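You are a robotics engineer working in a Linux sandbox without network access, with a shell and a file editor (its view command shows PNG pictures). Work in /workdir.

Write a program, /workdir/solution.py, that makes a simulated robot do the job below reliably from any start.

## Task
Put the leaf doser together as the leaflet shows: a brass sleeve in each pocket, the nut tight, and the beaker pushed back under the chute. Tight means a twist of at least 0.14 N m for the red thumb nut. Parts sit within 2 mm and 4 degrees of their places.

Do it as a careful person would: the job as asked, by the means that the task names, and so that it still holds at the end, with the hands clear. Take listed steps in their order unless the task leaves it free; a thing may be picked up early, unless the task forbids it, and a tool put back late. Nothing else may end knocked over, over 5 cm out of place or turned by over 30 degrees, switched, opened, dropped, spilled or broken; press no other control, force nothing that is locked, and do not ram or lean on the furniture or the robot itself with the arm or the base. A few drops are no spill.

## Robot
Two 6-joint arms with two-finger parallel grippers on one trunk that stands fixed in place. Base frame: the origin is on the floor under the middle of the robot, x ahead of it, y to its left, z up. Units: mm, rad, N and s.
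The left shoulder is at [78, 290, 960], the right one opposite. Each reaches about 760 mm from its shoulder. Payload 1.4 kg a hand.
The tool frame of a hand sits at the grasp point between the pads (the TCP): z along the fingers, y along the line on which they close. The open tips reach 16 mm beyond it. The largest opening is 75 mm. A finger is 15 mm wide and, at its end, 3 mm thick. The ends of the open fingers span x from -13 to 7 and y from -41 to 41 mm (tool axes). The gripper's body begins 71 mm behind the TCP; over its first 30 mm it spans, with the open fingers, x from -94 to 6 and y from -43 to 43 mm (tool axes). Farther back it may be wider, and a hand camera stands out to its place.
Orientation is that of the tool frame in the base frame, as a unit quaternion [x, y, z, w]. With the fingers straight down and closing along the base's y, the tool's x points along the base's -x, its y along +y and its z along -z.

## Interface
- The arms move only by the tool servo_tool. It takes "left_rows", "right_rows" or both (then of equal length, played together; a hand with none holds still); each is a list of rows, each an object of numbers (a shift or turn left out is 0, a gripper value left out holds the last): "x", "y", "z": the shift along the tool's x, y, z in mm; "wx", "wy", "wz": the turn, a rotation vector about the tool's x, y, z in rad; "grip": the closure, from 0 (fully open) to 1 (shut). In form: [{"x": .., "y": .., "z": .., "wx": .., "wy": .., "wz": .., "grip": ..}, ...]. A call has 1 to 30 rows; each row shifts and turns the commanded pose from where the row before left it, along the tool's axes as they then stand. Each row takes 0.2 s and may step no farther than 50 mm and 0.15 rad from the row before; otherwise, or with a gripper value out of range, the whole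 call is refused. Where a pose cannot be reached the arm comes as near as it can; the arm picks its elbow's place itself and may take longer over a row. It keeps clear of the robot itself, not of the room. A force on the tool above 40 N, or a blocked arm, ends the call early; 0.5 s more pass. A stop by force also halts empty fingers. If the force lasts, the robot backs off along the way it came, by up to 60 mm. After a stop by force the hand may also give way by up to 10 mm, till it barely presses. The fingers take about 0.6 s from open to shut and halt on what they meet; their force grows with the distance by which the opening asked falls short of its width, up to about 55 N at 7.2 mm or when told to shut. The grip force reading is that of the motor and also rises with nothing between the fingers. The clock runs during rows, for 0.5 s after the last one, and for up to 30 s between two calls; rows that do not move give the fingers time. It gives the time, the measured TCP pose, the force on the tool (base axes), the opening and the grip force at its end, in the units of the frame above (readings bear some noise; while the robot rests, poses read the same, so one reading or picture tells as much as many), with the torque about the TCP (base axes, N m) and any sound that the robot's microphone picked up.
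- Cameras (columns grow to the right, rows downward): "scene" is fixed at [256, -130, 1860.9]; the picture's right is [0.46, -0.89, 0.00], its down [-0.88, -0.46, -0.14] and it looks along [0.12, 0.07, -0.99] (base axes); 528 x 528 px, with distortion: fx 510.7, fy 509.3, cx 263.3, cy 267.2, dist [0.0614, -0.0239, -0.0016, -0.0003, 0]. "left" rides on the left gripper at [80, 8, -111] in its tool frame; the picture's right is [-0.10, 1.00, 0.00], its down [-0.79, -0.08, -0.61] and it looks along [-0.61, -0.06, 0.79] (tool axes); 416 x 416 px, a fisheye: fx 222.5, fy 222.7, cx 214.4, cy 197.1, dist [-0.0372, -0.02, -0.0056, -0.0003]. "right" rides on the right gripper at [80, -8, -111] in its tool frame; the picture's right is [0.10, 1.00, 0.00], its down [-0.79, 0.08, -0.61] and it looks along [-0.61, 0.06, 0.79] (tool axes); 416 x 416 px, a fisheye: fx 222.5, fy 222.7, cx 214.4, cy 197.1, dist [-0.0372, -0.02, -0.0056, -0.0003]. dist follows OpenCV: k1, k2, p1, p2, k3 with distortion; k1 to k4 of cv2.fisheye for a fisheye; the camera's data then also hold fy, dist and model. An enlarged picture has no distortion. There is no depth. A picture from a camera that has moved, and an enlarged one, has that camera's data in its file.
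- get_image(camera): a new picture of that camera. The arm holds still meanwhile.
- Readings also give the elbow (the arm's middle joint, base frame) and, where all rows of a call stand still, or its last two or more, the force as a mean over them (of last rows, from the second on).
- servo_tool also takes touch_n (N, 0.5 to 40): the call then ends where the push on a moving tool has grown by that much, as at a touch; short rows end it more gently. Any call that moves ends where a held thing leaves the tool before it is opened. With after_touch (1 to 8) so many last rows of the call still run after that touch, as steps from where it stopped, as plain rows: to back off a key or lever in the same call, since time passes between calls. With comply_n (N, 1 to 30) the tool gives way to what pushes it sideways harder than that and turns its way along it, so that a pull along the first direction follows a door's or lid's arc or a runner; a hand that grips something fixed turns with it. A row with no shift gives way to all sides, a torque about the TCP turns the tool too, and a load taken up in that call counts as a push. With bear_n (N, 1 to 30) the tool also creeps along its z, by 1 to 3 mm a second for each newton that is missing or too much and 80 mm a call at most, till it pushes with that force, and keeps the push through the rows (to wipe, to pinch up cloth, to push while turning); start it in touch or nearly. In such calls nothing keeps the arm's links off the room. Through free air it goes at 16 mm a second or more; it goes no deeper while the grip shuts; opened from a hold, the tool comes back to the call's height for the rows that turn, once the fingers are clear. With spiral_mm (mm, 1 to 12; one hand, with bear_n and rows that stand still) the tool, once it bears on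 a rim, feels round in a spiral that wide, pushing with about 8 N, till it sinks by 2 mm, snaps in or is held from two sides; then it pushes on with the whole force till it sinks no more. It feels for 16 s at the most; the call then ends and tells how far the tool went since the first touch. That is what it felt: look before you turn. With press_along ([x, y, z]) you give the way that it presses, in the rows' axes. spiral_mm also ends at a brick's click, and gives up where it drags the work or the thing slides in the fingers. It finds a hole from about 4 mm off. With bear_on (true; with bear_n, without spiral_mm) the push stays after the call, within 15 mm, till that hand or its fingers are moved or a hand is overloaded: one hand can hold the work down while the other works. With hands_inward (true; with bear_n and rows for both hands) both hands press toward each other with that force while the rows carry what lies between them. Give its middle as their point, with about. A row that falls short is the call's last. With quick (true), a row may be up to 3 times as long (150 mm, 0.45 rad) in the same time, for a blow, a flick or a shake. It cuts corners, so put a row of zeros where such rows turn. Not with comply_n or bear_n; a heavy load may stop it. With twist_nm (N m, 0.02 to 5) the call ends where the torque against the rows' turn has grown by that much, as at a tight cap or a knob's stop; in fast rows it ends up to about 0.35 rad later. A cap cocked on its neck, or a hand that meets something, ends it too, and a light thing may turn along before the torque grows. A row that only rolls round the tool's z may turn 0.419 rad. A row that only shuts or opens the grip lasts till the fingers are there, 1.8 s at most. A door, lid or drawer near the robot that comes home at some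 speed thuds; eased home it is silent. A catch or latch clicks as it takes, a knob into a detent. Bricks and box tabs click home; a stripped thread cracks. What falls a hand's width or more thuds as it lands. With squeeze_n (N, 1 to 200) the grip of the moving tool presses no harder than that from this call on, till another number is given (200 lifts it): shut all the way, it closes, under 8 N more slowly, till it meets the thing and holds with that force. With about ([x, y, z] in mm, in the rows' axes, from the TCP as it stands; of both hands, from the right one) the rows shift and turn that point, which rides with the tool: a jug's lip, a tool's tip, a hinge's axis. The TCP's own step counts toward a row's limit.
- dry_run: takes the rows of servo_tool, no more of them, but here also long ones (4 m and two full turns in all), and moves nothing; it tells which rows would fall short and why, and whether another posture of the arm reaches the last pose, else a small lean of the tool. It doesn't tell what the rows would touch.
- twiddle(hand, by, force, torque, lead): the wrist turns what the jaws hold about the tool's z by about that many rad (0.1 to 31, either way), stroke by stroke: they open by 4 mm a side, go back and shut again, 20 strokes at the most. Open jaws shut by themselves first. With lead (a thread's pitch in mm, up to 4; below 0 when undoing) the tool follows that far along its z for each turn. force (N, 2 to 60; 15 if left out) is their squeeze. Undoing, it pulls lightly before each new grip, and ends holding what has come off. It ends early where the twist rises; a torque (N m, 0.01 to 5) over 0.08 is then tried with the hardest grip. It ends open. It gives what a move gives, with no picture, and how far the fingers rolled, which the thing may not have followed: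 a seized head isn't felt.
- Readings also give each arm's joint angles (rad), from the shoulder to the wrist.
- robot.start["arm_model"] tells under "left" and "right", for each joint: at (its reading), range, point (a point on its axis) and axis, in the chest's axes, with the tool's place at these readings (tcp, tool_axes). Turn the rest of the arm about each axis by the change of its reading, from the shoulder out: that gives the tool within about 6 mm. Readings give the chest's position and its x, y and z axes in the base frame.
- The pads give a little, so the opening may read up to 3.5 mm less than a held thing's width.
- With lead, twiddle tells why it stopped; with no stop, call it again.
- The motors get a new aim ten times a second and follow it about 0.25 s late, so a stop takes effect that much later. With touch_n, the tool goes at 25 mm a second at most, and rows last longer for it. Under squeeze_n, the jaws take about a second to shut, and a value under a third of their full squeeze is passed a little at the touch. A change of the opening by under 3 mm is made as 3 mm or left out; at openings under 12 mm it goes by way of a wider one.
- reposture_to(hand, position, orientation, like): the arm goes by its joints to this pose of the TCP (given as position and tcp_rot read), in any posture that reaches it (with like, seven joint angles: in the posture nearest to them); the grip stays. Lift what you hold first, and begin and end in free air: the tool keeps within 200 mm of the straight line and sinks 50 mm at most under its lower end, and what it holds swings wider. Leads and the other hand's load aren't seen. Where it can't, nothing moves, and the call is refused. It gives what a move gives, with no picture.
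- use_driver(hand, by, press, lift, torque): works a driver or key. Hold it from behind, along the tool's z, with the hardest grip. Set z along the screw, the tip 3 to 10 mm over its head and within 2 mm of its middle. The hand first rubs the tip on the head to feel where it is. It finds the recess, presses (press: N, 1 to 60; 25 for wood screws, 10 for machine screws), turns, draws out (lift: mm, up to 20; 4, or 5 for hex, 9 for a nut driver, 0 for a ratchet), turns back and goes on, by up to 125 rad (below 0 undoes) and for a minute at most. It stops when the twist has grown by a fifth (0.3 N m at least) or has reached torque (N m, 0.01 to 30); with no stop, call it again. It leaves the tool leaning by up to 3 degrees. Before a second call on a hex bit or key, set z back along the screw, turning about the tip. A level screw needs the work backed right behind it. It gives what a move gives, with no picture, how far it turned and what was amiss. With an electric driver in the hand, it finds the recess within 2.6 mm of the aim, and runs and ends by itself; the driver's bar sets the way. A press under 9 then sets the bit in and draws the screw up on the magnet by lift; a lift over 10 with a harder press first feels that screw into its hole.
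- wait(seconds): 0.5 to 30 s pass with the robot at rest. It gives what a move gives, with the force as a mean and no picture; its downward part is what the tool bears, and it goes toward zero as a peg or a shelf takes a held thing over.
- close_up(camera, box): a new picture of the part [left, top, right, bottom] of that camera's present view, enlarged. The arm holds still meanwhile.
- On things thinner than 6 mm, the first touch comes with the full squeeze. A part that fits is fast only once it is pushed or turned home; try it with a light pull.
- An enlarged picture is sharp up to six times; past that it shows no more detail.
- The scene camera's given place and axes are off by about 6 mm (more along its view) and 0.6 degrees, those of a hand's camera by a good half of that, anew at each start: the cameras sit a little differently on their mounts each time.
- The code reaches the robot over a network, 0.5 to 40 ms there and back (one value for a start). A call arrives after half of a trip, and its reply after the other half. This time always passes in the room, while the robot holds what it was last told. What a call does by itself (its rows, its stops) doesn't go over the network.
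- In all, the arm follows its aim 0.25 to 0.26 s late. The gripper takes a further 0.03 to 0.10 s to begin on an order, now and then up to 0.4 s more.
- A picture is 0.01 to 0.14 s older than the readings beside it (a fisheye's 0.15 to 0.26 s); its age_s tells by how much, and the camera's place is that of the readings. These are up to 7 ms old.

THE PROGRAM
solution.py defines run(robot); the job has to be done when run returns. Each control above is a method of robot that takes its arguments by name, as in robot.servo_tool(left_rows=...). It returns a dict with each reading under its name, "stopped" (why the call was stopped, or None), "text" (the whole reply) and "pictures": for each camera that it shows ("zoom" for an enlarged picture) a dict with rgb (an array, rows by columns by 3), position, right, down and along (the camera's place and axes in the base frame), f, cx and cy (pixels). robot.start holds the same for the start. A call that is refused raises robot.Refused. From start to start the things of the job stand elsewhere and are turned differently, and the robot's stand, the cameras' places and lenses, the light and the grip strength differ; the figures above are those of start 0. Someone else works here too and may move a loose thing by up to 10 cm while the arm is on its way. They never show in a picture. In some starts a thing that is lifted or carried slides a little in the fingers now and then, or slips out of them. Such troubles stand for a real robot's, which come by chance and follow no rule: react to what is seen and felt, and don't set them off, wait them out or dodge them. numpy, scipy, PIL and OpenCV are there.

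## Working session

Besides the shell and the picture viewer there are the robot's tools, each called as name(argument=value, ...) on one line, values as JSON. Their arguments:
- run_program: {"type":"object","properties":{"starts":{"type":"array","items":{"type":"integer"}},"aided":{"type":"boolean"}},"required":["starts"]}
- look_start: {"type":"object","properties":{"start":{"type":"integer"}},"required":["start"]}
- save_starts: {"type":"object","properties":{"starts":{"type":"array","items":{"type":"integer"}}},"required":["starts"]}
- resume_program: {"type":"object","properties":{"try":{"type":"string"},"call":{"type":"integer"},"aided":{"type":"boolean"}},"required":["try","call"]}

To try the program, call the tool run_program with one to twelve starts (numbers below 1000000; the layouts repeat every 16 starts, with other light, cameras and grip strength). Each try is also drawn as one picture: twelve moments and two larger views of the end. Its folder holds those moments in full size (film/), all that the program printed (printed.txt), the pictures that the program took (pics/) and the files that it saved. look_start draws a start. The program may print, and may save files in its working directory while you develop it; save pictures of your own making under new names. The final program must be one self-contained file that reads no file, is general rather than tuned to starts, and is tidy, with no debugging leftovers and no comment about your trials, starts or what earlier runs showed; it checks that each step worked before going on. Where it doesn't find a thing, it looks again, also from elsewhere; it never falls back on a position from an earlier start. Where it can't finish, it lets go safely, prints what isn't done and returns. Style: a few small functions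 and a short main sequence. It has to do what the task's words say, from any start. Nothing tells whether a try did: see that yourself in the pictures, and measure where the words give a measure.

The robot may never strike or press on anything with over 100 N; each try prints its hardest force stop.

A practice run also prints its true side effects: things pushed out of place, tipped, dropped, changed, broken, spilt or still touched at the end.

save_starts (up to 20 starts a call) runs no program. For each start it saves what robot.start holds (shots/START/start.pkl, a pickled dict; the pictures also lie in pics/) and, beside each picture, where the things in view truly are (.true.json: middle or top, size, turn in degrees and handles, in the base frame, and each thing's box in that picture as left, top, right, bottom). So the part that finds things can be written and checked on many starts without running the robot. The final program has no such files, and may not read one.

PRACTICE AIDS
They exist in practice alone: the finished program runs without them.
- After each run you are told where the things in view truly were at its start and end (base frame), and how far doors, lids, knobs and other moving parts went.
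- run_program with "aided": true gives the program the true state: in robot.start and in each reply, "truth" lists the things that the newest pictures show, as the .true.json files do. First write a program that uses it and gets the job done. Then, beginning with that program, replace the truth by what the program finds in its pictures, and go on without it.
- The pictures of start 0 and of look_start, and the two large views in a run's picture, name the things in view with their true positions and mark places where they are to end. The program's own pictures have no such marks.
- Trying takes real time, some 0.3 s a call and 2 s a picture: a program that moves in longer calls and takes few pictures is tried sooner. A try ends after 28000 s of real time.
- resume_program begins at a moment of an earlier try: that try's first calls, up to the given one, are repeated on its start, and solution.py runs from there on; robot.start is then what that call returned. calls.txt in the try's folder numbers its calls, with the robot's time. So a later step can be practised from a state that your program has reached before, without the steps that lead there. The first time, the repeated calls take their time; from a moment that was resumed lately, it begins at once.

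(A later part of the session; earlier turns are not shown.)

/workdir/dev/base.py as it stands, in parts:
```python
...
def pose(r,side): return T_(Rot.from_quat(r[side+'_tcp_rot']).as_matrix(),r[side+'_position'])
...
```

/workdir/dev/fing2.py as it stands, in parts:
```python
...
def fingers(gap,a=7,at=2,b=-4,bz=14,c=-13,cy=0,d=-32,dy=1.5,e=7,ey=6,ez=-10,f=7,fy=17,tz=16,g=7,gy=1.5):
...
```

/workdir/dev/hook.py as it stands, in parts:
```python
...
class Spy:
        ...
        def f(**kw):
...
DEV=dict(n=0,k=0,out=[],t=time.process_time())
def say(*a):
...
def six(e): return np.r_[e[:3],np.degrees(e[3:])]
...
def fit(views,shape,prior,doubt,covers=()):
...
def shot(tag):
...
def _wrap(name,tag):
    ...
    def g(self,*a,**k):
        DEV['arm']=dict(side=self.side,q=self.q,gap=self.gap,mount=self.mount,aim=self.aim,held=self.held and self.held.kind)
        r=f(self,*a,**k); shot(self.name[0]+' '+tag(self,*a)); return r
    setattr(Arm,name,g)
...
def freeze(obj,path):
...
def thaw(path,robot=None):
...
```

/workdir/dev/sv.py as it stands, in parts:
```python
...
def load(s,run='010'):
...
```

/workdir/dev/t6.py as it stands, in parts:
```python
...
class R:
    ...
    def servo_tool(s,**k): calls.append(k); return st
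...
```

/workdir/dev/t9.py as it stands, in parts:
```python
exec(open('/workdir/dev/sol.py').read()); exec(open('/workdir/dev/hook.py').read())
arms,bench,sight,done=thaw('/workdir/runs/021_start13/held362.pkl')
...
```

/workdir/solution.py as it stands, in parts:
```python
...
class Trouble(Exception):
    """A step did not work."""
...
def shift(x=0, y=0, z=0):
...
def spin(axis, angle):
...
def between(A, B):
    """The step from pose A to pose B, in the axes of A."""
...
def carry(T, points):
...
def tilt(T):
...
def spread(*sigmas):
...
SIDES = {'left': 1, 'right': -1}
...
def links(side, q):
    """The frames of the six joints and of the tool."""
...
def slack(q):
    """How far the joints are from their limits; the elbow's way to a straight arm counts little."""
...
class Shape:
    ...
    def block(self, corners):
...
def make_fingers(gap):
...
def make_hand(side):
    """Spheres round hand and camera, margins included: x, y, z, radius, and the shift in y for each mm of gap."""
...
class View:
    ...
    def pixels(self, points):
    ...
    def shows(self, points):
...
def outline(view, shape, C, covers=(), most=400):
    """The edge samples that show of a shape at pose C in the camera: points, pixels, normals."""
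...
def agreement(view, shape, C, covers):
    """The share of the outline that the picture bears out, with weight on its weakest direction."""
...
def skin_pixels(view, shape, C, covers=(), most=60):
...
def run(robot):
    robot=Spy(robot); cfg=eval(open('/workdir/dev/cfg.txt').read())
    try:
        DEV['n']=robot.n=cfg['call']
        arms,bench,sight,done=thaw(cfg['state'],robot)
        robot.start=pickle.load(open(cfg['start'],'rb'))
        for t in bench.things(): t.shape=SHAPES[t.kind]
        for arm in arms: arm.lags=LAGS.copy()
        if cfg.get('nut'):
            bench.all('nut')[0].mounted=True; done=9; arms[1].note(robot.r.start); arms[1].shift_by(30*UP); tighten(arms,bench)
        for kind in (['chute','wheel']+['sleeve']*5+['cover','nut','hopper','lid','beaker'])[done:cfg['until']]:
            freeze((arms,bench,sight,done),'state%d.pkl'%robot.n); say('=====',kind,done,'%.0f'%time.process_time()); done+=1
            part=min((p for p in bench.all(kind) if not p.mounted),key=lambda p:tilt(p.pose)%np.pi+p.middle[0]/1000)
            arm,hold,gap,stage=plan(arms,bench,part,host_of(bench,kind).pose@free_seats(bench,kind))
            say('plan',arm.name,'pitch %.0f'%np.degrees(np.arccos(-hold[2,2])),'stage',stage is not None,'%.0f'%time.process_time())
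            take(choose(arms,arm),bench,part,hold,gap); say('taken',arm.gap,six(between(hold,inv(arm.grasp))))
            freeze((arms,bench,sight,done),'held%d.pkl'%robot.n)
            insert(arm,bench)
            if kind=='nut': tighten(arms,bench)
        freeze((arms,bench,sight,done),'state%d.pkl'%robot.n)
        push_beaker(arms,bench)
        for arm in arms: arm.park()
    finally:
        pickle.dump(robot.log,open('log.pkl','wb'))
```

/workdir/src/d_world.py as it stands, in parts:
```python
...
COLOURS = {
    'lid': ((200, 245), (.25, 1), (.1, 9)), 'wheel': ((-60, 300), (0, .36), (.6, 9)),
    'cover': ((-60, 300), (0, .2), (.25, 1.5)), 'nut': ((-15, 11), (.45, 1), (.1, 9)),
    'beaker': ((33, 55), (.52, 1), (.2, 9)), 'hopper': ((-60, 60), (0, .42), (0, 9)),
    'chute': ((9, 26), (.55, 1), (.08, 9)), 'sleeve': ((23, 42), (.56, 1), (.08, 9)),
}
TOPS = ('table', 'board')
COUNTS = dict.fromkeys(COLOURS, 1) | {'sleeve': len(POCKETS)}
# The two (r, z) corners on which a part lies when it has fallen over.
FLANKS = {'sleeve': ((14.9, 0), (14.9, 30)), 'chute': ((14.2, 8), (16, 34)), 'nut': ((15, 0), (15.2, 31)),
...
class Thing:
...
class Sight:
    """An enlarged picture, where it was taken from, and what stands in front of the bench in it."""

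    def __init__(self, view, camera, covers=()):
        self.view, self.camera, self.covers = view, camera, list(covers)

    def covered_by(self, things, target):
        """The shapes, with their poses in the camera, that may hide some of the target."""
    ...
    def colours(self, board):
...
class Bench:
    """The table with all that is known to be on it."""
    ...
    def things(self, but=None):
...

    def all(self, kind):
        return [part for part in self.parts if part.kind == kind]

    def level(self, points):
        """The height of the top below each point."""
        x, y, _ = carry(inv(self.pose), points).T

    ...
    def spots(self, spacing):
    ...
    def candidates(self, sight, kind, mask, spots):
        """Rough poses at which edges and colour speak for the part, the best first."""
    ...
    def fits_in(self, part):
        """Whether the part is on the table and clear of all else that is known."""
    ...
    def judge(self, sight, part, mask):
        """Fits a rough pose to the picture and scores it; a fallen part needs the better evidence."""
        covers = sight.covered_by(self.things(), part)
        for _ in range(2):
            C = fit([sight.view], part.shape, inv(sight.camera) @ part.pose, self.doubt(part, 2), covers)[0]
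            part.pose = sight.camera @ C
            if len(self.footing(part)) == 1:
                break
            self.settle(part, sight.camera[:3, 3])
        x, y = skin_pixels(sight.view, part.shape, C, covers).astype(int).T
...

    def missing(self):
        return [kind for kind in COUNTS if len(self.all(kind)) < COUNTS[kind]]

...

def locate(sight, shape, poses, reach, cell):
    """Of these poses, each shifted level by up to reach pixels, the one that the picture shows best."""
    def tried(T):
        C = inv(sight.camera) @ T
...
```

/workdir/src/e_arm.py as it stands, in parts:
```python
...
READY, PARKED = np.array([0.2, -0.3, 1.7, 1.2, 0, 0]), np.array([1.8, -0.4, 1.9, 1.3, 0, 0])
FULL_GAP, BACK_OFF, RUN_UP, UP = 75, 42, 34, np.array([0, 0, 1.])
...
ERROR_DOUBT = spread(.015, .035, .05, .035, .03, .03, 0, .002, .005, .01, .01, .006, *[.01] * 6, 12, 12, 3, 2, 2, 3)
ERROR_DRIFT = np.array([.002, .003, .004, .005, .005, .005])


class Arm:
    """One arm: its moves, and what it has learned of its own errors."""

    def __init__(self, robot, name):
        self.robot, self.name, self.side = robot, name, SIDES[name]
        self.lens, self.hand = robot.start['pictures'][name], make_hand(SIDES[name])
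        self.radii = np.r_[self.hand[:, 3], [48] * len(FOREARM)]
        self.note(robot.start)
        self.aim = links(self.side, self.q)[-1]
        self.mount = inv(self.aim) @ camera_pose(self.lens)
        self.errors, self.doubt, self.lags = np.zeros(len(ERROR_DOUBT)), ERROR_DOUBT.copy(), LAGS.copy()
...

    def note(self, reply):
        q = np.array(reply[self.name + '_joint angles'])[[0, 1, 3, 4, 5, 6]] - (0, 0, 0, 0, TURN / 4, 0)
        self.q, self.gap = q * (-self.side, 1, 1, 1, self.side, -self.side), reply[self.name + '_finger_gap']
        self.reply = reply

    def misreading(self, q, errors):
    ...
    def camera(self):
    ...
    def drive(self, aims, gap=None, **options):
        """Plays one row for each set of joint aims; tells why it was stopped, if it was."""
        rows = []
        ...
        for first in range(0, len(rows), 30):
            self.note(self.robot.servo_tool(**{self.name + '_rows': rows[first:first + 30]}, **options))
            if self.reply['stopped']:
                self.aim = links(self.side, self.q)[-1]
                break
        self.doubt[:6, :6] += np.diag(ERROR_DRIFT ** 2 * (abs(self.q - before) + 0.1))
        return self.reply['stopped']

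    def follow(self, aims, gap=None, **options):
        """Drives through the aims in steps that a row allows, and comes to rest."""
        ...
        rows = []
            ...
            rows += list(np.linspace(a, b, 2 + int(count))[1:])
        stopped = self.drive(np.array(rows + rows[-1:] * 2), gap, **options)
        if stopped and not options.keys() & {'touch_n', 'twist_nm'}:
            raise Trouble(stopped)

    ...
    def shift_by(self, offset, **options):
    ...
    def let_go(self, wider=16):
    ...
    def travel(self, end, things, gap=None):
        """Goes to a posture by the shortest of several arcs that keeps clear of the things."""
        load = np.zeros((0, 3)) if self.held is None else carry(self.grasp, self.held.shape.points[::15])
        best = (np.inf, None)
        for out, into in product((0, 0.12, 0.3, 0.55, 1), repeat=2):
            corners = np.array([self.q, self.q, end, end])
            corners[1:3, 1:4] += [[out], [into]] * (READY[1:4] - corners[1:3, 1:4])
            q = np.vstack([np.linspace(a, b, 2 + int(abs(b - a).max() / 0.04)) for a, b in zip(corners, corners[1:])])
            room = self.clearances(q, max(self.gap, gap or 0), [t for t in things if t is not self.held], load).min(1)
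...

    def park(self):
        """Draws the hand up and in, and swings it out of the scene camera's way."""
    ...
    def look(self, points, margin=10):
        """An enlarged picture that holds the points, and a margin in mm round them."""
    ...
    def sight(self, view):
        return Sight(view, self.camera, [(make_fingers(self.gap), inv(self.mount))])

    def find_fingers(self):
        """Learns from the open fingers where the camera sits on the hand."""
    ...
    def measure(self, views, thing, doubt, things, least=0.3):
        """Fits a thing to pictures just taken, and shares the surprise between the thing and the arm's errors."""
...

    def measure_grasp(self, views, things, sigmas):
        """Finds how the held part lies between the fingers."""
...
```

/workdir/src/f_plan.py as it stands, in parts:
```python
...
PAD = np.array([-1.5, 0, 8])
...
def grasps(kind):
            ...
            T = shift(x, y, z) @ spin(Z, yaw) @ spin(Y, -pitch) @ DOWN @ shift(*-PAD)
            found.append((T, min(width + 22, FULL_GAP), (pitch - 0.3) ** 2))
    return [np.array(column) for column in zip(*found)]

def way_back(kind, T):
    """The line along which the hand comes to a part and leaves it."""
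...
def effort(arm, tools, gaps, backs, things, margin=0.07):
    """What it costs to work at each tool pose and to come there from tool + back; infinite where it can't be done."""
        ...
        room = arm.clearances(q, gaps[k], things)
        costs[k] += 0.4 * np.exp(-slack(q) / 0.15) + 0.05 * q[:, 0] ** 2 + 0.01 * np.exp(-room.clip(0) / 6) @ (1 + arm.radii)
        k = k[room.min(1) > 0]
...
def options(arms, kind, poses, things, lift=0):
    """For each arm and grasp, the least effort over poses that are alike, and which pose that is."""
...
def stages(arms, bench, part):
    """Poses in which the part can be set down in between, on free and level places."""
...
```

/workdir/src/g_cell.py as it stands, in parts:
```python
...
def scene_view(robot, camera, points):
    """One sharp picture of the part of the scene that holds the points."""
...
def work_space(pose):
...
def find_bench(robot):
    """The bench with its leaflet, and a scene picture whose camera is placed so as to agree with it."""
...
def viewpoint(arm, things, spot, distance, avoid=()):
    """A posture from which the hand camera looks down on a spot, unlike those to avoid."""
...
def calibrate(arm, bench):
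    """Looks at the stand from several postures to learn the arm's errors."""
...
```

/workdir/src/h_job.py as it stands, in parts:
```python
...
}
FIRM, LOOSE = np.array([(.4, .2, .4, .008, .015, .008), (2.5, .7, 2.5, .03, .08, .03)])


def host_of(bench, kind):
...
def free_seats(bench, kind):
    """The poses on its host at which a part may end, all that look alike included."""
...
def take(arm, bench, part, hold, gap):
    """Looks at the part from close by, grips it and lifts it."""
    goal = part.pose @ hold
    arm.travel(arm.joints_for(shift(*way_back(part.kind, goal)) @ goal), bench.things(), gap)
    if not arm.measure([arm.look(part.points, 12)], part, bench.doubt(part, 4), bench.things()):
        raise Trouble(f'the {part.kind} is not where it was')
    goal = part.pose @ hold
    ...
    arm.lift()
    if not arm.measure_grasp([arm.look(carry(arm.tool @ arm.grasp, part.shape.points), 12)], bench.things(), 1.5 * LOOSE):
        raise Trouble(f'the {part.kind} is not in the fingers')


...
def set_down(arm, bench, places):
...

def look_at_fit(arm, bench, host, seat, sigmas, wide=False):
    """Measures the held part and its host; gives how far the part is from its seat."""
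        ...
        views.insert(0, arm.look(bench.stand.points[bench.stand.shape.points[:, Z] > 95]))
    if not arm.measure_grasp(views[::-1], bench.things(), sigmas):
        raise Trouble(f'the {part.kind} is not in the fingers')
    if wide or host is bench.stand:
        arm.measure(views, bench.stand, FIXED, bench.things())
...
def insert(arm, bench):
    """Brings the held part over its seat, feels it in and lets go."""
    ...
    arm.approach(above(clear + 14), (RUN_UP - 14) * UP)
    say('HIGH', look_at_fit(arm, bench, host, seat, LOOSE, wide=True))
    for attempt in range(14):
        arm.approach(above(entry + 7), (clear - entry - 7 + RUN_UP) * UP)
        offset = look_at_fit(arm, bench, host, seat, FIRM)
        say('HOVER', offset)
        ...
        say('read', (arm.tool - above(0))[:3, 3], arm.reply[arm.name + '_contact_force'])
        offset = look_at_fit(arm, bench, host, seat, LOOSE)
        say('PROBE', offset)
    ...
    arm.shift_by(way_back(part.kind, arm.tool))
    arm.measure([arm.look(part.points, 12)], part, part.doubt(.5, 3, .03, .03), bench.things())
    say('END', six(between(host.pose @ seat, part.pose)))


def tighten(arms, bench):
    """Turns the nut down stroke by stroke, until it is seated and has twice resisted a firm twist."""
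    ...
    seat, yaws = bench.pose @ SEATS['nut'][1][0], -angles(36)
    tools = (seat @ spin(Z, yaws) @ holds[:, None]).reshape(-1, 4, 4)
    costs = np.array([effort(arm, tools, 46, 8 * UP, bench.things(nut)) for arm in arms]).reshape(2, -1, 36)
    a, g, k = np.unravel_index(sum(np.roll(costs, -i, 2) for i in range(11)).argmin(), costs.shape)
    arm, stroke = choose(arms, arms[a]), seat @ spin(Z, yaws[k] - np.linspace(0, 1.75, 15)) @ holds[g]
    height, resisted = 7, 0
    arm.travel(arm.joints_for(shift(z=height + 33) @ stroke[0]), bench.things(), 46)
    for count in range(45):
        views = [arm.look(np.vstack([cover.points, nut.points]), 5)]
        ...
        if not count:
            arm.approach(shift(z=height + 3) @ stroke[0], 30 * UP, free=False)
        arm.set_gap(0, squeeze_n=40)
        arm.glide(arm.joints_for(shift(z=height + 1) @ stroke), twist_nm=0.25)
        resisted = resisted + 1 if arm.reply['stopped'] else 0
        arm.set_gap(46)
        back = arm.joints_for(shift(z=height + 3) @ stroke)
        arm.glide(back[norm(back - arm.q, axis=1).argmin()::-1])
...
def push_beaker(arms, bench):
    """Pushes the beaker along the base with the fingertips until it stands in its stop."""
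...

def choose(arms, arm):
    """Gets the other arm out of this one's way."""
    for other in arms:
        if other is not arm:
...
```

```bash
cd /workdir; python3 - <<'P'
def sub(path,a,b,cnt=1):
    s=open(path).read(); assert a in s,(path,a); open(path,'w').write(s.replace(a,b,cnt))
def cut(path,a,b,new):
    s=open(path).read(); i=s.index(a); j=s.index(b,i) if b else len(s); open(path,'w').write(s[:i]+new+s[j:])
E='src/e_arm.py'
sub(E,'''    def __init__(self, robot, name):
        self.robot, self.name, self.side = robot, name, SIDES[name]''','''    def __init__(self, robot, name, both):
        self.robot, self.name, self.side, self.both = robot, name, SIDES[name], both''')
sub(E,'''        self.note(robot.start)
        self.aim = links(self.side, self.q)[-1]
''','''        self.note(robot.start | {'stopped': True})
''')
sub(E,'''    def note(self, reply):
''','''    def note(self, reply):
        """Takes in the readings; a stop of either arm sets the aims of both to where they are."""
''')
sub(E,'''        self.reply = reply
''','''        self.stopped, self.reply = reply['stopped'], reply
        if self.stopped:
            self.aim = links(self.side, self.q)[-1]
''')
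sub(E,'''            self.note(self.robot.servo_tool(**{self.name + '_rows': rows[first:first + 30]}, **options))
            if self.reply['stopped']:
                self.aim = links(self.side, self.q)[-1]
                break
''','''            reply = self.robot.servo_tool(**{self.name + '_rows': rows[first:first + 30]}, **options)
            for arm in self.both:
                arm.note(reply)
            if self.stopped:
                break
''')
sub(E,"        return self.reply['stopped']\n","")
sub(E,"; tells why it was stopped, if it was.",".")
sub(E,'''        stopped = self.drive(np.array(rows + rows[-1:] * 2), gap, **options)
        if stopped and not options.keys() & {'touch_n', 'twist_nm'}:
            raise Trouble(stopped)''','''        self.drive(np.array(rows + rows[-1:] * 2), gap, **options)
        if self.stopped and not options.keys() & {'touch_n', 'twist_nm'}:
            raise Trouble(self.stopped)''')
sub(E,'''        """Goes to a posture by the shortest of several arcs that keeps clear of the things."""
''','''        """Goes to a posture by the shortest of several arcs that keeps clear of the things."""
        if not np.isfinite(end).all():
            raise Trouble('out of reach')
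        for other in self.both:
            if other is not self:
                other.park()
''')
sub(E,"return Sight(view, self.camera, [(make_fingers(self.gap), inv(self.mount))])","return Sight(view, self.camera, [(make_fingers(self.gap), inv(self.mount))], slop=3)")
cut(E,"    def measure_grasp",None,'''    def measure_grasp(self, views, things):
        """Finds how the held part lies between the fingers."""
        part, pivot = self.held, self.grasp[:3, :3].T
        part.pose = self.tool @ self.grasp
        prior, covers = inv(self.mount) @ self.grasp, self.sight(views[0]).covered_by(things, part)
        A = np.block([[pivot, np.cross(np.eye(3), carry(inv(self.grasp), PAD)[0]) @ pivot], [0 * pivot, pivot]])
        for doubt in (GRASP_DOUBT, 16 * GRASP_DOUBT):
            C = fit(views, part.shape, prior, A @ doubt @ A.T, covers)[0]
            if agreement(views[0], part.shape, C, covers) > 0.3:
                self.grasp, part.pose = self.mount @ C, self.camera @ C
                return
        raise Trouble(f'the {part.kind} is not in the fingers')
''')
sub(E,"ERROR_DRIFT = np.array([.002, .003, .004, .005, .005, .005])","ERROR_DRIFT = np.array([.002, .003, .004, .005, .005, .005])\nGRASP_DOUBT = spread(2.5, .7, 2.5, .03, .08, .03)")
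D='src/d_world.py'
sub(D,'''    def __init__(self, view, camera, covers=()):
        self.view, self.camera, self.covers = view, camera, list(covers)''','''    def __init__(self, view, camera, covers=(), slop=0):
        self.view, self.camera, self.covers = view, camera, list(covers)
        self.doubt = spread(*[slop] * 3, *[slop / 300] * 3)''')
sub(D,'''    def all(self, kind):
        return [part for part in self.parts if part.kind == kind]
''','''    def all(self, kind):
        return [part for part in self.parts if part.kind == kind]

    def loose(self, kind):
        return [part for part in self.all(kind) if not part.mounted]
''')
sub(D,"self.doubt(part, 2), covers)[0]","self.doubt(part, 2) + sight.doubt, covers)[0]")
cut(D,"    def missing(self)","\n\ndef locate",'''    def in_plain_view(self, sight, part):
        C, covers = inv(sight.camera) @ part.pose, sight.covered_by(self.things(), part)
        return sight.view.shows(carry(C, part.shape.points)).all() and (
            len(skin_pixels(sight.view, part.shape, C, covers)) > 0.7 * len(skin_pixels(sight.view, part.shape, C)))

    def search(self, sight, kind, mask, hints):
        """The parts of a kind that the picture shows and that are not known yet, the surest first."""
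        for thing in self.parts + self.fixtures[5:]:
            corners = carry(inv(sight.camera) @ thing.pose, thing.shape.points)
            if corners[:, Z].min() > 15:
                cv2.fillConvexPoly(mask, cv2.convexHull(sight.view.pixels(corners).astype(np.int32)), 0)
        judged = [(self.judge(sight, part, mask), part) for part in hints]
        most = len(hints) + 4 + 5 * (COUNTS[kind] - len(self.all(kind)))
        for rough, T in self.candidates(sight, kind, mask, self.spots(70 if sight.camera[Z, 3] > 1300 else 45)):
            part = Thing(kind, T)
            near = [other for _, other in judged[len(hints):] if norm(other.middle - part.middle) < 15]
            if rough > 0.1 and len(judged) < most and len(near) < 4 and self.fits_in(part):
                if all(norm(other.pose[:3, Z] - T[:3, Z]) > 0.3 or kind in ('wheel', 'cover') for other in near):
                    judged.append((self.judge(sight, part, mask), part))
        self.judged[kind] = judged
        return [part for score, part in sorted(judged, key=lambda pair: -pair[0]) if score > FAIR]

    def update(self, sight, target=None):
        """Checks the loose parts against a picture and adds the missing ones that it shows; the target is sought anew."""
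        hsv, added = sight.colours(self.board), []
        self.judged = {}
        for kind in COUNTS:
            mask = cv2.inRange(hsv, *np.array(COLOURS[kind], np.float32).T.copy()) / np.float32(255)
            doubted = [part for part in self.loose(kind) if part is target or (
                self.in_plain_view(sight, part) and self.judge(sight, Thing(kind, part.pose), mask) < FAIR)]
            self.parts = [part for part in self.parts if part not in doubted]
            if len(self.all(kind)) < COUNTS[kind]:
                found = self.search(sight, kind, mask, [Thing(kind, part.pose) for part in doubted])
                for part in found + [part for part in doubted if part is not target]:
                    if len(self.all(kind)) < COUNTS[kind] and self.fits_in(part):
                        self.parts.append(part)
                        added += [part] * (part in found)
        return added
''')
sub(D,"TOPS = ('table', 'board')\n","TOPS = ('table', 'board')\nFAIR = 0.36\n")
F='src/f_plan.py'
sub(F,"0.4 * np.exp(-slack(q) / 0.15)","np.exp(-slack(q) / 0.12)")
sub(F,"(pitch - 0.3) ** 2","0.6 * (pitch - 0.3) ** 2")
H='src/h_job.py'
sub(H,"FIRM, LOOSE = np.array([(.4, .2, .4, .008, .015, .008), (2.5, .7, 2.5, .03, .08, .03)])\n","")
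sub(H,'''    if not arm.measure_grasp([arm.look(carry(arm.tool @ arm.grasp, part.shape.points), 12)], bench.things(), 1.5 * LOOSE):
        raise Trouble(f'the {part.kind} is not in the fingers')
''','''    arm.measure_grasp([arm.look(carry(arm.tool @ arm.grasp, part.shape.points), 12)], bench.things())
''')
sub(H,'''    if not arm.measure_grasp(views[::-1], bench.things(), sigmas):
        raise Trouble(f'the {part.kind} is not in the fingers')
''','''    arm.measure_grasp(views[::-1], bench.things())
''')
sub(H,"seat, sigmas, wide","seat, wide"); sub(H,"seat, LOOSE, wide","seat, wide"); sub(H,"seat, FIRM)","seat)"); sub(H,"seat, LOOSE)","seat)")
sub(H,'''    goal = part.pose @ hold
    for _ in range(3):''','''    goal = part.pose @ hold
    if not np.isfinite(effort(arm, goal[None], gap, way_back(part.kind, goal), bench.things(part), 0.02)[0]):
        raise Trouble(f'the {part.kind} cannot be gripped as planned')
    for _ in range(3):''')
cut(H,"\n\ndef choose(",None,"")
sub(H,"choose(arms, arms[a]), seat @ spin(Z, yaws[k] - np.linspace(0, 1.75, 15)) @ holds[g]","arms[a], seat @ spin(Z, yaws[k] - np.linspace(0, 1.22, 12)) @ holds[g]")
sub(H,"choose(arms, arms[a])","arms[a]")
sub(H,"tools = (seat @ spin(Z, yaws) @ holds[:, None])","tools = (seat @ shift(z=-7) @ spin(Z, yaws) @ holds[:, None])")
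sub(H,"effort(arm, tools, 46, 8 * UP,","effort(arm, tools, 46, 14 * UP,")
sub(H,"for i in range(11))","for i in range(8))")
sub(H,"range(45)","range(60)")
sub(H,"shift(z=height + 3) @ stroke[0], 30","shift(z=height - 3) @ stroke[0], 30")
sub(H,"shift(z=height + 1) @ stroke","shift(z=height - 4) @ stroke")
sub(H,"shift(z=height + 3) @ stroke)","shift(z=height - 3) @ stroke)")
sub(H,"shift(z=height + 33)","shift(z=height + 27)")
sub(H,"if arm.reply['stopped'] else 0","if 'torque' in (arm.stopped or '') else 0")
sub(H,'''    arm.measure([arm.look(part.points, 12)], part, part.doubt(.5, 3, .03, .03), bench.things())
    say('END', six(between(host.pose @ seat, part.pose)))
''','''    arm.measure([arm.look(part.points, 12)], part, part.doubt(.5, 3, .03, .03), bench.things())
    say('END', six(between(host.pose @ seat, part.pose)))
    if part.kind in ('cover', 'hopper', 'sleeve', 'chute', 'lid'):
        part.pose = host.pose @ seat
''')
G='src/g_cell.py'
open(G,'a').write('''

class Cell:
    """The robot at its bench."""

    def __init__(self, robot):
        self.robot, self.arms, self.bench, self.camera, self.postures = robot, [], None, None, []
        self.arms += [Arm(robot, name, self.arms) for name in SIDES]

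    def get_ready(self):
        for arm in self.arms:
            arm.follow([READY * (arm.side, 1, 1, 1, 1, 1)], FULL_GAP)
            arm.find_fingers()
            arm.park()
        self.bench, sight = find_bench(self.robot)
        self.camera = sight.camera
        self.bench.update(sight)
        for arm in self.arms:
            calibrate(arm, self.bench)

    def survey(self):
        for arm in self.arms:
            arm.park()
        self.bench.update(Sight(scene_view(self.robot, self.camera, work_space(self.bench.pose)), self.camera))

    def inspect(self, spot, radius, target=None):
        """Looks at a spot with the nearer hand's camera, from a new side each time; gives the parts found."""
        arm = min(self.arms, key=lambda arm: abs(spot[Y] - 300 * arm.side))
        self.postures.append(viewpoint(arm, self.bench.things(), spot, 2.1 * radius, self.postures))
        arm.travel(self.postures[-1], self.bench.things(), FULL_GAP)
        return self.bench.update(arm.sight(arm.look(spot, radius)), target)

    def find(self, kind):
        """A loose part of this kind that has just been seen from close by."""
        bench, self.postures = self.bench, []
        sweep = carry(bench.pose, list(product((-60, 140), (-150, 150, -400, 400), [0])))
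        for spot in [None, *sweep, None, *sweep, None]:
            for part in sorted(bench.loose(kind), key=lambda part: abs(np.sin(tilt(part.pose))) + part.middle[X] / 1000):
                found = [other for other in self.inspect(part.middle, 125, part) if other.kind == kind]
                if found:
                    return found[0]
            self.survey() if spot is None else self.inspect(spot, 170)
        raise Trouble(f'the {kind} is nowhere to be seen')
''')
open('src/i_main.py','w').write('''def free_hand(cell, arm):
    """Backs off after a mishap and puts down what is still between the fingers."""
    if arm.held is None:
        return
    arm.shift_by(30 * UP)
    if arm.gap > 1.5:
        set_down(arm, cell.bench, stages(cell.arms, cell.bench, arm.held))
    else:
        middle = carry(arm.tool, PAD)
        arm.held.pose = shift(*middle[0, :2], cell.bench.level(middle)[0])
        arm.let_go()


def mount(cell, kind):
    """Gets one part of this kind onto its seat, by way of the table where no single grip will do."""
    bench = cell.bench
    for _ in range(10):
        part = cell.find(kind)
        arm, hold, gap, stage = plan(cell.arms, bench, part, host_of(bench, kind).pose @ free_seats(bench, kind))
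        try:
            take(arm, bench, part, hold, gap)
            if stage is None:
                return insert(arm, bench)
            set_down(arm, bench, [stage])
        except Trouble as trouble:
            print(f'{kind}: {trouble}; trying again')
            free_hand(cell, arm)
    raise Trouble(f'the {kind} does not get to its place')


def run(robot):
    cell, steps = Cell(robot), ['chute', 'wheel', *['sleeve'] * 5, 'cover', 'nut', 'hopper', 'lid', 'beaker']
    cell.get_ready()
    for kind in steps:
        mount(cell, kind)
        if kind == 'nut':
            tighten(cell.arms, cell.bench)
    push_beaker(cell.arms, cell.bench)
    for arm in cell.arms:
        arm.park()
''')
P
cat >> dev/hook.py <<'P'

def describe(p): return '%s %s tilt %.0f az %.0f'%(p.kind,p.middle.round(),np.degrees(tilt(p.pose)),np.degrees(np.arctan2(p.pose[1,2],p.pose[0,2])))
_update=Bench.update
def _upd(self,sight,target=None):
    t=time.process_time(); before=[(p.kind,p.pose,p.mounted,p is target) for p in self.parts]; r=_update(self,sight,target); DEV['k']+=1
    sc={id(p):s for j in self.judged.values() for s,p in j}
    say('update %.0fs'%(time.process_time()-t),target and describe(target),'->','; '.join(describe(p)+' %.2f'%sc[id(p)] for p in r),'missing',[k for k in COUNTS if len(self.all(k))<COUNTS[k]]); self.judged=None
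    os.makedirs('fits',exist_ok=True); name='fits/%03d_%03d_update'%(DEV['n'],DEV['k']); v=sight.view; im=np.clip(v.rgb,0,255).astype(np.uint8).copy()
    pickle.dump(dict(png=cv2.imencode('.png',im)[1],f=v.f,cx=v.centre[0],cy=v.centre[1],camera=sight.camera,covers=[T for s,T in sight.covers],before=before,bench=self.pose,leaflet=self.fixtures[-1].pose),open(name+'.pkl','wb'))
    for p in self.parts:
        for x,y in outline(v,p.shape,inv(sight.camera)@p.pose,(),120)[1]: cv2.circle(im,(int(x*16),int(y*16)),12,(0,255,0) if p in r else (0,255,255),-1,cv2.LINE_AA,4)
    cv2.putText(im,'%d'%DEV['n'],(4,18),0,.6,(255,255,0),2,cv2.LINE_AA); cv2.imwrite(name+'.jpg',im[...,::-1]); return r
Bench.update=_upd
_plan=plan
def plan(arms,bench,part,seats):
    t=time.process_time(); arm,hold,gap,stage=r=_plan(arms,bench,part,seats)
    say('plan',arm.name,'pitch %.0f'%np.degrees(np.arccos(-hold[2,2])),'gap',gap,'stage',stage is not None and describe(Thing(part.kind,stage)),'%.0fs'%(time.process_time()-t)); return r
_take=take
def take(arm,bench,part,hold,gap):
    _take(arm,bench,part,hold,gap); say('taken',arm.gap,six(between(hold,inv(arm.grasp))))
def print(*a,**k):
    import builtins
    builtins.print(*a,**k)
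    if not k and DEV['n']: say('PRINT',*a)
P
python3 - <<'P'
s=open('/workdir/dev/hook.py').read()
s=s.replace("r=f(self,*a,**k); shot(self.name[0]+' '+tag(self,*a)); return r","t=tag(self,*a)\n        try: return f(self,*a,**k)\n        finally: shot(self.name[0]+' '+t)")
open('/workdir/dev/hook.py','w').write(s)
P
cat > dev/x_job.py <<'P'
def run(robot):
    robot=Spy(robot); cfg=eval(open('/workdir/dev/cfg.txt').read()); steps=['chute','wheel']+['sleeve']*5+['cover','nut','tighten','hopper','lid','beaker','push']
    try:
        if robot.start.get('time_s',1)>0:
            DEV['n']=robot.n=cfg['call']; folder='/workdir/runs/'+cfg['run']
            robot.start=pickle.load(open(folder+'/start.pkl','rb')); cell,done=thaw(folder+'/state%d.pkl'%cfg['call'],robot)
            for arm in cell.arms: arm.hand=make_hand(arm.side)
        else:
            cell,done=Cell(robot),0; cell.get_ready()
        pickle.dump(robot.start,open('start.pkl','wb'))
        for kind in steps[done:cfg['until']]:
            freeze((cell,done),'state%d.pkl'%robot.n); say('=====',kind,done,'%.0f'%time.process_time()); done+=1
            if kind=='tighten': tighten(cell.arms,cell.bench)
            elif kind=='push': push_beaker(cell.arms,cell.bench)
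            else: mount(cell,kind)
        freeze((cell,done),'state%d.pkl'%robot.n)
        for arm in cell.arms: arm.park()
    finally:
        pickle.dump(robot.log,open('log.pkl','wb'))
P
echo "dict(until=99)" > dev/cfg.txt; dev/build.sh dev/hook.py dev/x_job.py; python3 -m pyflakes solution.py 2>&1 | head
```

```text
python3.13: No module named pyflakes
```

run_program(starts=[13,15])

```text
start 13: the program crashed; ended at 607 s after 290 calls; force stops 0; side effects: none; picture: runs/022_start13/film.png
truly, at the start (base frame, mm): copper chute middle [440.0, 125.0, 759.0], turned -90.0 degrees; dosing wheel middle [571.0, 169.0, 761.0], turned 72.0 degrees; brass dosing sleeve middle [443.0, 176.0, 755.0], turned 17.0 degrees; brass dosing sleeve middle [436.0, 401.0, 745.0], turned -5.0 degrees; brass dosing sleeve middle [421.0, 339.0, 755.0], turned -40.0 degrees; brass dosing sleeve middle [566.0, 372.0, 745.0], turned 24.0 degrees; brass dosing sleeve middle [507.0, 386.0, 745.0], turned -9.0 degrees; wheel cover middle [547.0, -182.0, 754.0], turned -98.0 degrees; steel hopper middle [597.0, -344.0, 797.0], turned 0.0 degrees; hopper lid middle [443.0, -310.0, 754.0], turned -90.0 degrees; catch beaker middle [421.0, -210.0, 761.0], turned -90.0 degrees; red thumb nut middle [402.0, -149.0, 756.0], turned 37.0 degrees
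truly, at the end (base frame, mm): copper chute middle [478.0, -10.0, 832.0], turned -49.0 degrees; dosing wheel middle [518.0, -10.0, 873.0], turned 55.0 degrees; brass dosing sleeve middle [486.0, -34.0, 867.0], turned 34.0 degrees; brass dosing sleeve middle [530.0, 28.0, 867.0], turned -92.0 degrees; brass dosing sleeve middle [485.0, 12.0, 867.0], turned -131.0 degrees; brass dosing sleeve middle [531.0, -47.0, 867.0], turned -77.0 degrees; brass dosing sleeve middle [559.0, -9.0, 867.0], turned -58.0 degrees; wheel cover middle [458.0, -471.0, 744.0], turned 168.0 degrees; steel hopper middle [597.0, -344.0, 797.0], turned 0.0 degrees; hopper lid middle [443.0, -310.0, 754.0], turned -90.0 degrees; catch beaker middle [421.0, -210.0, 761.0], turned -90.0 degrees; red thumb nut middle [402.0, -149.0, 756.0], turned 37.0 degrees
cover: the cover does not go in; trying again
Traceback (most recent call last):
  File "solution.py", line 1497, in run
    else: mount(cell,kind)
          ~~~~~^^^^^^^^^^^
  File "solution.py", line 1377, in mount
    part = cell.find(kind)
  File "solution.py", line 1174, in find
    found = [other for other in self.inspect(part.middle, 125, part) if other.kind == kind]
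                                ~~~~~~~~~~~~^^^^^^^^^^^^^^^^^^^^^^^^
  File "solution.py", line 1165, in inspect
    arm.travel(self.postures[-1], self.bench.things(), FULL_GAP)
    ~~~~~~~~~~^^^^^^^^^^^^^^^^^^^^^^^^^^^^^^^^^^^^^^^^^^^^^^^^^^
  File "solution.py", line 922, in travel
    self.follow(best[1], gap)
    ~~~~~~~~~~~^^^^^^^^^^^^^^
  File "solution.py", line 862, in follow
    raise Trouble(self.stopped)
<run_path>.Trouble: stopped in row 14 (right hand): the arm was blocked; the commanded pose is now the measured one

start 15: the program crashed; ended at 759 s after 348 calls; force stops 0; side effects: none; picture: runs/022_start15/film.png
truly, at the start (base frame, mm): copper chute middle [440.0, 75.0, 759.0], turned -90.0 degrees; dosing wheel middle [550.0, 140.0, 761.0], turned -90.0 degrees; brass dosing sleeve middle [430.0, 140.0, 755.0], turned -90.0 degrees; brass dosing sleeve middle [430.0, 202.0, 755.0], turned -90.0 degrees; brass dosing sleeve middle [454.0, 361.0, 745.0], turned -19.0 degrees; brass dosing sleeve middle [572.0, 272.0, 755.0], turned 88.0 degrees; brass dosing sleeve middle [657.0, 207.0, 745.0], turned -122.0 degrees; wheel cover middle [547.0, -232.0, 754.0], turned -98.0 degrees; steel hopper middle [629.0, -360.0, 797.0], turned 178.0 degrees; hopper lid middle [430.0, -387.0, 754.0], turned -45.0 degrees; catch beaker middle [416.0, -245.0, 761.0], turned -139.0 degrees; red thumb nut middle [425.0, -185.0, 756.0], turned -90.0 degrees; doser stand middle [505.0, -60.0, 824.0], turned -90.0 degrees; doser board middle [515.0, -60.0, 745.0], turned -90.0 degrees
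truly, at the end (base frame, mm): copper chute middle [477.0, -59.0, 832.0], turned -102.0 degrees; dosing wheel middle [517.0, -59.0, 873.0], turned -88.0 degrees; brass dosing sleeve middle [485.0, -37.0, 867.0], turned -57.0 degrees; brass dosing sleeve middle [529.0, -21.0, 867.0], turned -90.0 degrees; brass dosing sleeve middle [486.0, -83.0, 867.0], turned -55.0 degrees; brass dosing sleeve middle [530.0, -97.0, 867.0], turned 54.0 degrees; brass dosing sleeve middle [556.0, -57.0, 867.0], turned -95.0 degrees; wheel cover middle [458.0, -549.0, 744.0], turned 180.0 degrees; steel hopper middle [629.0, -360.0, 797.0], turned 178.0 degrees; hopper lid middle [430.0, -387.0, 754.0], turned -45.0 degrees; catch beaker middle [416.0, -245.0, 761.0], turned -139.0 degrees; red thumb nut middle [425.0, -185.0, 756.0], turned -90.0 degrees
sleeve: the sleeve does not go in; trying again
cover: the cover does not go in; trying again
Traceback (most recent call last):
  File "solution.py", line 1497, in run
    else: mount(cell,kind)
          ~~~~~^^^^^^^^^^^
  File "solution.py", line 1377, in mount
    part = cell.find(kind)
  File "solution.py", line 1174, in find
    found = [other for other in self.inspect(part.middle, 125, part) if other.kind == kind]
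                                ~~~~~~~~~~~~^^^^^^^^^^^^^^^^^^^^^^^^
  File "solution.py", line 1165, in inspect
    arm.travel(self.postures[-1], self.bench.things(), FULL_GAP)
    ~~~~~~~~~~^^^^^^^^^^^^^^^^^^^^^^^^^^^^^^^^^^^^^^^^^^^^^^^^^^
  File "solution.py", line 922, in travel
    self.follow(best[1], gap)
    ~~~~~~~~~~~^^^^^^^^^^^^^^
  File "solution.py", line 862, in follow
    raise Trouble(self.stopped)
<run_path>.Trouble: stopped in row 13 (right hand): the arm was blocked; the commanded pose is now the measured one
```

```bash
cd /workdir; grep -v ' fit ' runs/022_start13/log.txt | grep -v ' app ' | cut -c1-170 | sed 's/stopped in row//; s/; the commanded pose.*//'
```

```text
 22 update 44s None -> lid [ 437. -293.  754.] tilt 0 az 130 0.65; wheel [565. 186. 761.] tilt 0 az -128 0.60; cover [ 541. -165.  754.] tilt 0 az 146 0.48; nut [ 398. -1
 36 ===== chute 0 61
 38 update 2s chute [434. 142. 759.] tilt 0 az -115 -> chute [433. 143. 758.] tilt 0 az 176 0.62 missing []
 38 plan left pitch 40 gap 58 stage False 0s
 44 taken 34.4 [ 2.6 -0.2  1.9 -0.3 -0.   0.1]
 48 HIGH [-2.2 -0.8 50.6]
 50 HOVER [-0.1  0.5 37.4]
 51 STOP  6 (left hand): the force on the tool changed by as much as was asked
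 51 read [ 0.2 -1.1 15.6] [0.0, 0.0, 0.6]
 52 PROBE [ 0.7 -0.2 15.4]
 53 STOP  3 (left hand): the force on the tool changed by as much as was asked
 53 DOWN [ 0.8 -0.4 16.4] [0.9, -2.2, -0.4]
 56 END [ 0.2  0.1  0.9 -0.2 -0.6  0. ]
 56 ===== wheel 1 68
 58 update 4s wheel [565. 186. 761.] tilt 0 az -128 -> wheel [566. 188. 760.] tilt 0 az -74 0.61 missing []
 58 plan left pitch 48 gap 46 stage False 0s
 64 taken 22.9 [ 0.1 -0.1  1.4  0.  -0.1  0.2]
 68 HIGH [-5.5  2.2 58.5]
 70 HOVER [-0.9  1.9 44.7]
 72 HOVER [-2.2  1.4 46.4]
 74 HOVER [-0.2 -0.7 48.5]
 75 STOP  10 (left hand): the force on the tool changed by as much as was asked
 75 read [-1.1 -1.5  0.5] [-0.2, -0.2, -0.8]
 76 PROBE [-0.1 -0.4  0.2]
 79 END [ 0.1 -0.1  0.1 -0.3  0.2  0.3]
 79 ===== sleeve 2 77
 81 update 3s sleeve [415. 357. 755.] tilt 1 az -48 -> sleeve [412. 359. 755.] tilt 1 az -84 0.61 missing []
 81 plan left pitch 40 gap 51.8 stage False 2s
 87 taken 28.9 [ 2.9 -0.2 -0.1  0.1 -0.1  0.2]
 91 HIGH [-3.1  0.3 38.5]
 93 HOVER [ 0.2  1.8 32.7]
 95 HOVER [ 0.1  1.3 35.9]
 97 HOVER [ 1.2  1.6 33.6]
 99 HOVER [-0.5 -1.2 37.7]
101 HOVER [-1.3 -0.8 37.8]
103 HOVER [-1.2  0.2 37.1]
104 STOP  7 (left hand): the force on the tool changed by as much as was asked
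104 read [ 0.7 -2.5 19.8] [0.0, 0.0, 0.4]
105 PROBE [ 0.8 -0.5 19.4]
108 END [ 0.   0.   0.8 -0.   0.2 -0. ]
108 ===== sleeve 3 89
110 update 1s sleeve [430. 419. 745.] tilt 0 az -94 -> sleeve [428. 423. 745.] tilt 0 az -173 0.50 missing []
110 plan left pitch 40 gap 51.8 stage False 1s
117 taken 28.9 [ 1.5 -0.2  0.5  0.4  0.3 -0.1]
121 HIGH [-0.2 -0.4 39. ]
123 HOVER [-1.3  1.3 35. ]
125 HOVER [-1.8  0.6 33.8]
127 HOVER [-1.5  0.4 35.7]
129 HOVER [-0.9  0.8 36.3]
130 STOP  5 (left hand): the force on the tool changed by as much as was asked
130 read [ 0.5 -2.7 18.9] [0.4, -0.7, 0.7]
131 PROBE [ 1.3 -0.9 18.7]
134 END [ 0.   0.2  0.3 -0.2  0.1 -0. ]
134 ===== sleeve 4 96
136 update 1s sleeve [437. 193. 755.] tilt 0 az -126 -> sleeve [434. 193. 756.] tilt 0 az -87 0.65 missing []
136 plan left pitch 40 gap 51.8 stage False 1s
143 taken 28.5 [-0.  -0.1 -0.1 -0.6 -0.   0.5]
147 HIGH [-1.1 -2.1 40.6]
149 HOVER [-2.4  1.1 33.5]
151 HOVER [ 0.3  0.3 36.5]
152 STOP  6 (left hand): the force on the tool changed by as much as was asked
152 read [-0.8 -2.9 17.3] [-0.2, -0.7, -0.2]
153 PROBE [-1.1 -2.8 17.4]
156 END [-0.  -0.2  0.7  0.1  0.1  0. ]
156 ===== sleeve 5 103
158 update 1s sleeve [501. 403. 745.] tilt 0 az 104 -> sleeve [498. 408. 742.] tilt 0 az -3 0.51 missing []
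158 plan left pitch 40 gap 51.8 stage False 1s
165 taken 28.5 [ 2.3 -0.   0.8 -0.  -0.  -0. ]
169 HIGH [-0.2 -1.5 39.8]
171 HOVER [-1.8 -1.  33.2]
173 HOVER [-2.4  1.3 30.7]
175 HOVER [-0.2  2.8 35.5]
177 HOVER [ 0.6  1.1 38. ]
178 STOP  5 (left hand): the force on the tool changed by as much as was asked
178 read [ 2.9 -2.8 29.2] [-4.5, 3.6, -1.4]
179 PROBE [ 3.  -2.8 29.3]
181 HOVER [-2.2  2.9 37.2]
183 HOVER [-1.8  0.5 36.6]
185 HOVER [-1.8  2.1 35.6]
187 HOVER [-0.4  0.6 37.4]
188 STOP  7 (left hand): the force on the tool changed by as much as was asked
188 read [ 0.9 -1.8 20.2] [1.5, -0.8, 0.9]
189 PROBE [ 0.6 -0.3 20. ]
192 END [-0.1 -0.1 -0.3 -0.1  0.2  0. ]
192 ===== sleeve 6 115
194 update 1s sleeve [560. 390. 745.] tilt 0 az -115 -> sleeve [559. 392. 744.] tilt 0 az -138 0.54 missing []
194 plan left pitch 40 gap 51.8 stage False 0s
202 taken 28.9 [ 3.8 -0.  -0.3 -0.  -0.5  0. ]
206 HIGH [-2.2  0.7 40.4]
208 HOVER [-1.6  1.8 32.7]
210 HOVER [-3.2 -0.3 36.6]
212 HOVER [-1.3  0.8 36.7]
214 HOVER [ 0.1  0.2 35.7]
215 STOP  3 (left hand): the force on the tool changed by as much as was asked
215 read [-1.4  0.8 29.7] [-1.3, -0.2, -0.9]
216 PROBE [-1.1  1.8 29.7]
218 HOVER [ 1.4  0.2 42.2]
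220 HOVER [ 0.7  1.1 39. ]
221 STOP  7 (left hand): the force on the tool changed by as much as was asked
221 read [-1.  -1.4 19.4] [0.2, -0.3, 1.1]
222 PROBE [ 0.5  0.4 20. ]
225 END [ 0.   0.2  0.6  0.1  0.1 -0. ]
225 ===== cover 7 125
229 update 9s cover [ 541. -165.  754.] tilt 0 az 146 -> cover [ 538. -163.  757.] tilt 1 az -18 0.66 missing []
229 plan right pitch 48 gap 62 stage False 0s
237 taken 39.6 [ 0.   0.1 -2.3 -0.5  1.4  0.5]
241 HIGH [-3.1 -3.  22.2]
243 HOVER [ 0.2 -0.1 24.3]
244 STOP  3 (right hand): the force on the tool changed by as much as was asked
244 read [-1.3 -4.2 17.2] [-1.6, -1.5, -1.5]
245 PROBE [-2.6 -2.7 17. ]
247 HOVER [ 5.5 -0.  27.6]
249 HOVER [ 1.7  0.4 26.5]
251 HOVER [ 2.3  1.4 21.3]
253 HOVER [ 0.2  2.  19.1]
255 HOVER [ 2.2 -0.2 23.3]
257 HOVER [ 1.  -1.  19.2]
258 STOP  3 (right hand): the force on the tool changed by as much as was asked
258 read [-0.8 -2.8 11.8] [-2.3, -0.2, -2.7]
259 PROBE [-1.1 -1.4 12.7]
261 HOVER [-0.2 -1.1 22. ]
262 STOP  3 (right hand): the force on the tool changed by as much as was asked
262 read [-1.6 -4.1 17.2] [-2.2, -0.9, -1.9]
263 PROBE [-2.3 -3.  17.1]
265 HOVER [ 0.9 -1.4 22.6]
266 STOP  3 (right hand): the force on the tool changed by as much as was asked
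266 read [-1.3 -4.3 17. ] [-2.4, -1.0, -2.6]
267 PROBE [-2.1 -3.9 16.9]
269 HOVER [ 1.3  1.1 25.3]
270 STOP  2 (right hand): the force on the tool changed by as much as was asked
270 read [-0.9 -3.4 21.8] [-0.2, 0.1, -1.3]
271 PROBE [-1.6 -2.  22.2]
273 HOVER [-1.3 -0.3 13.2]
274 STOP  2 (right hand): the force on the tool changed by as much as was asked
274 read [-1.  -2.  12.7] [0.6, 0.5, -1.3]
275 PROBE [-1.4 -1.2 13.1]
277 HOVER [ 2.1 -2.1 16.7]
279 HOVER [-3.5 -3.9 17.7]
281 HOVER [-1.8 -0.2 13.1]
282 STOP  2 (right hand): the force on the tool changed by as much as was asked
282 read [-1.4 -1.8 12.5] [-1.4, -0.2, -1.4]
283 PROBE [-1.7 -1.  13.5]
283 PRINT cover: the cover does not go in; trying again
287 STOP  4 (right hand): the force on the tool changed by as much as was asked
290 STOP  14 (right hand): the arm was blocked
```

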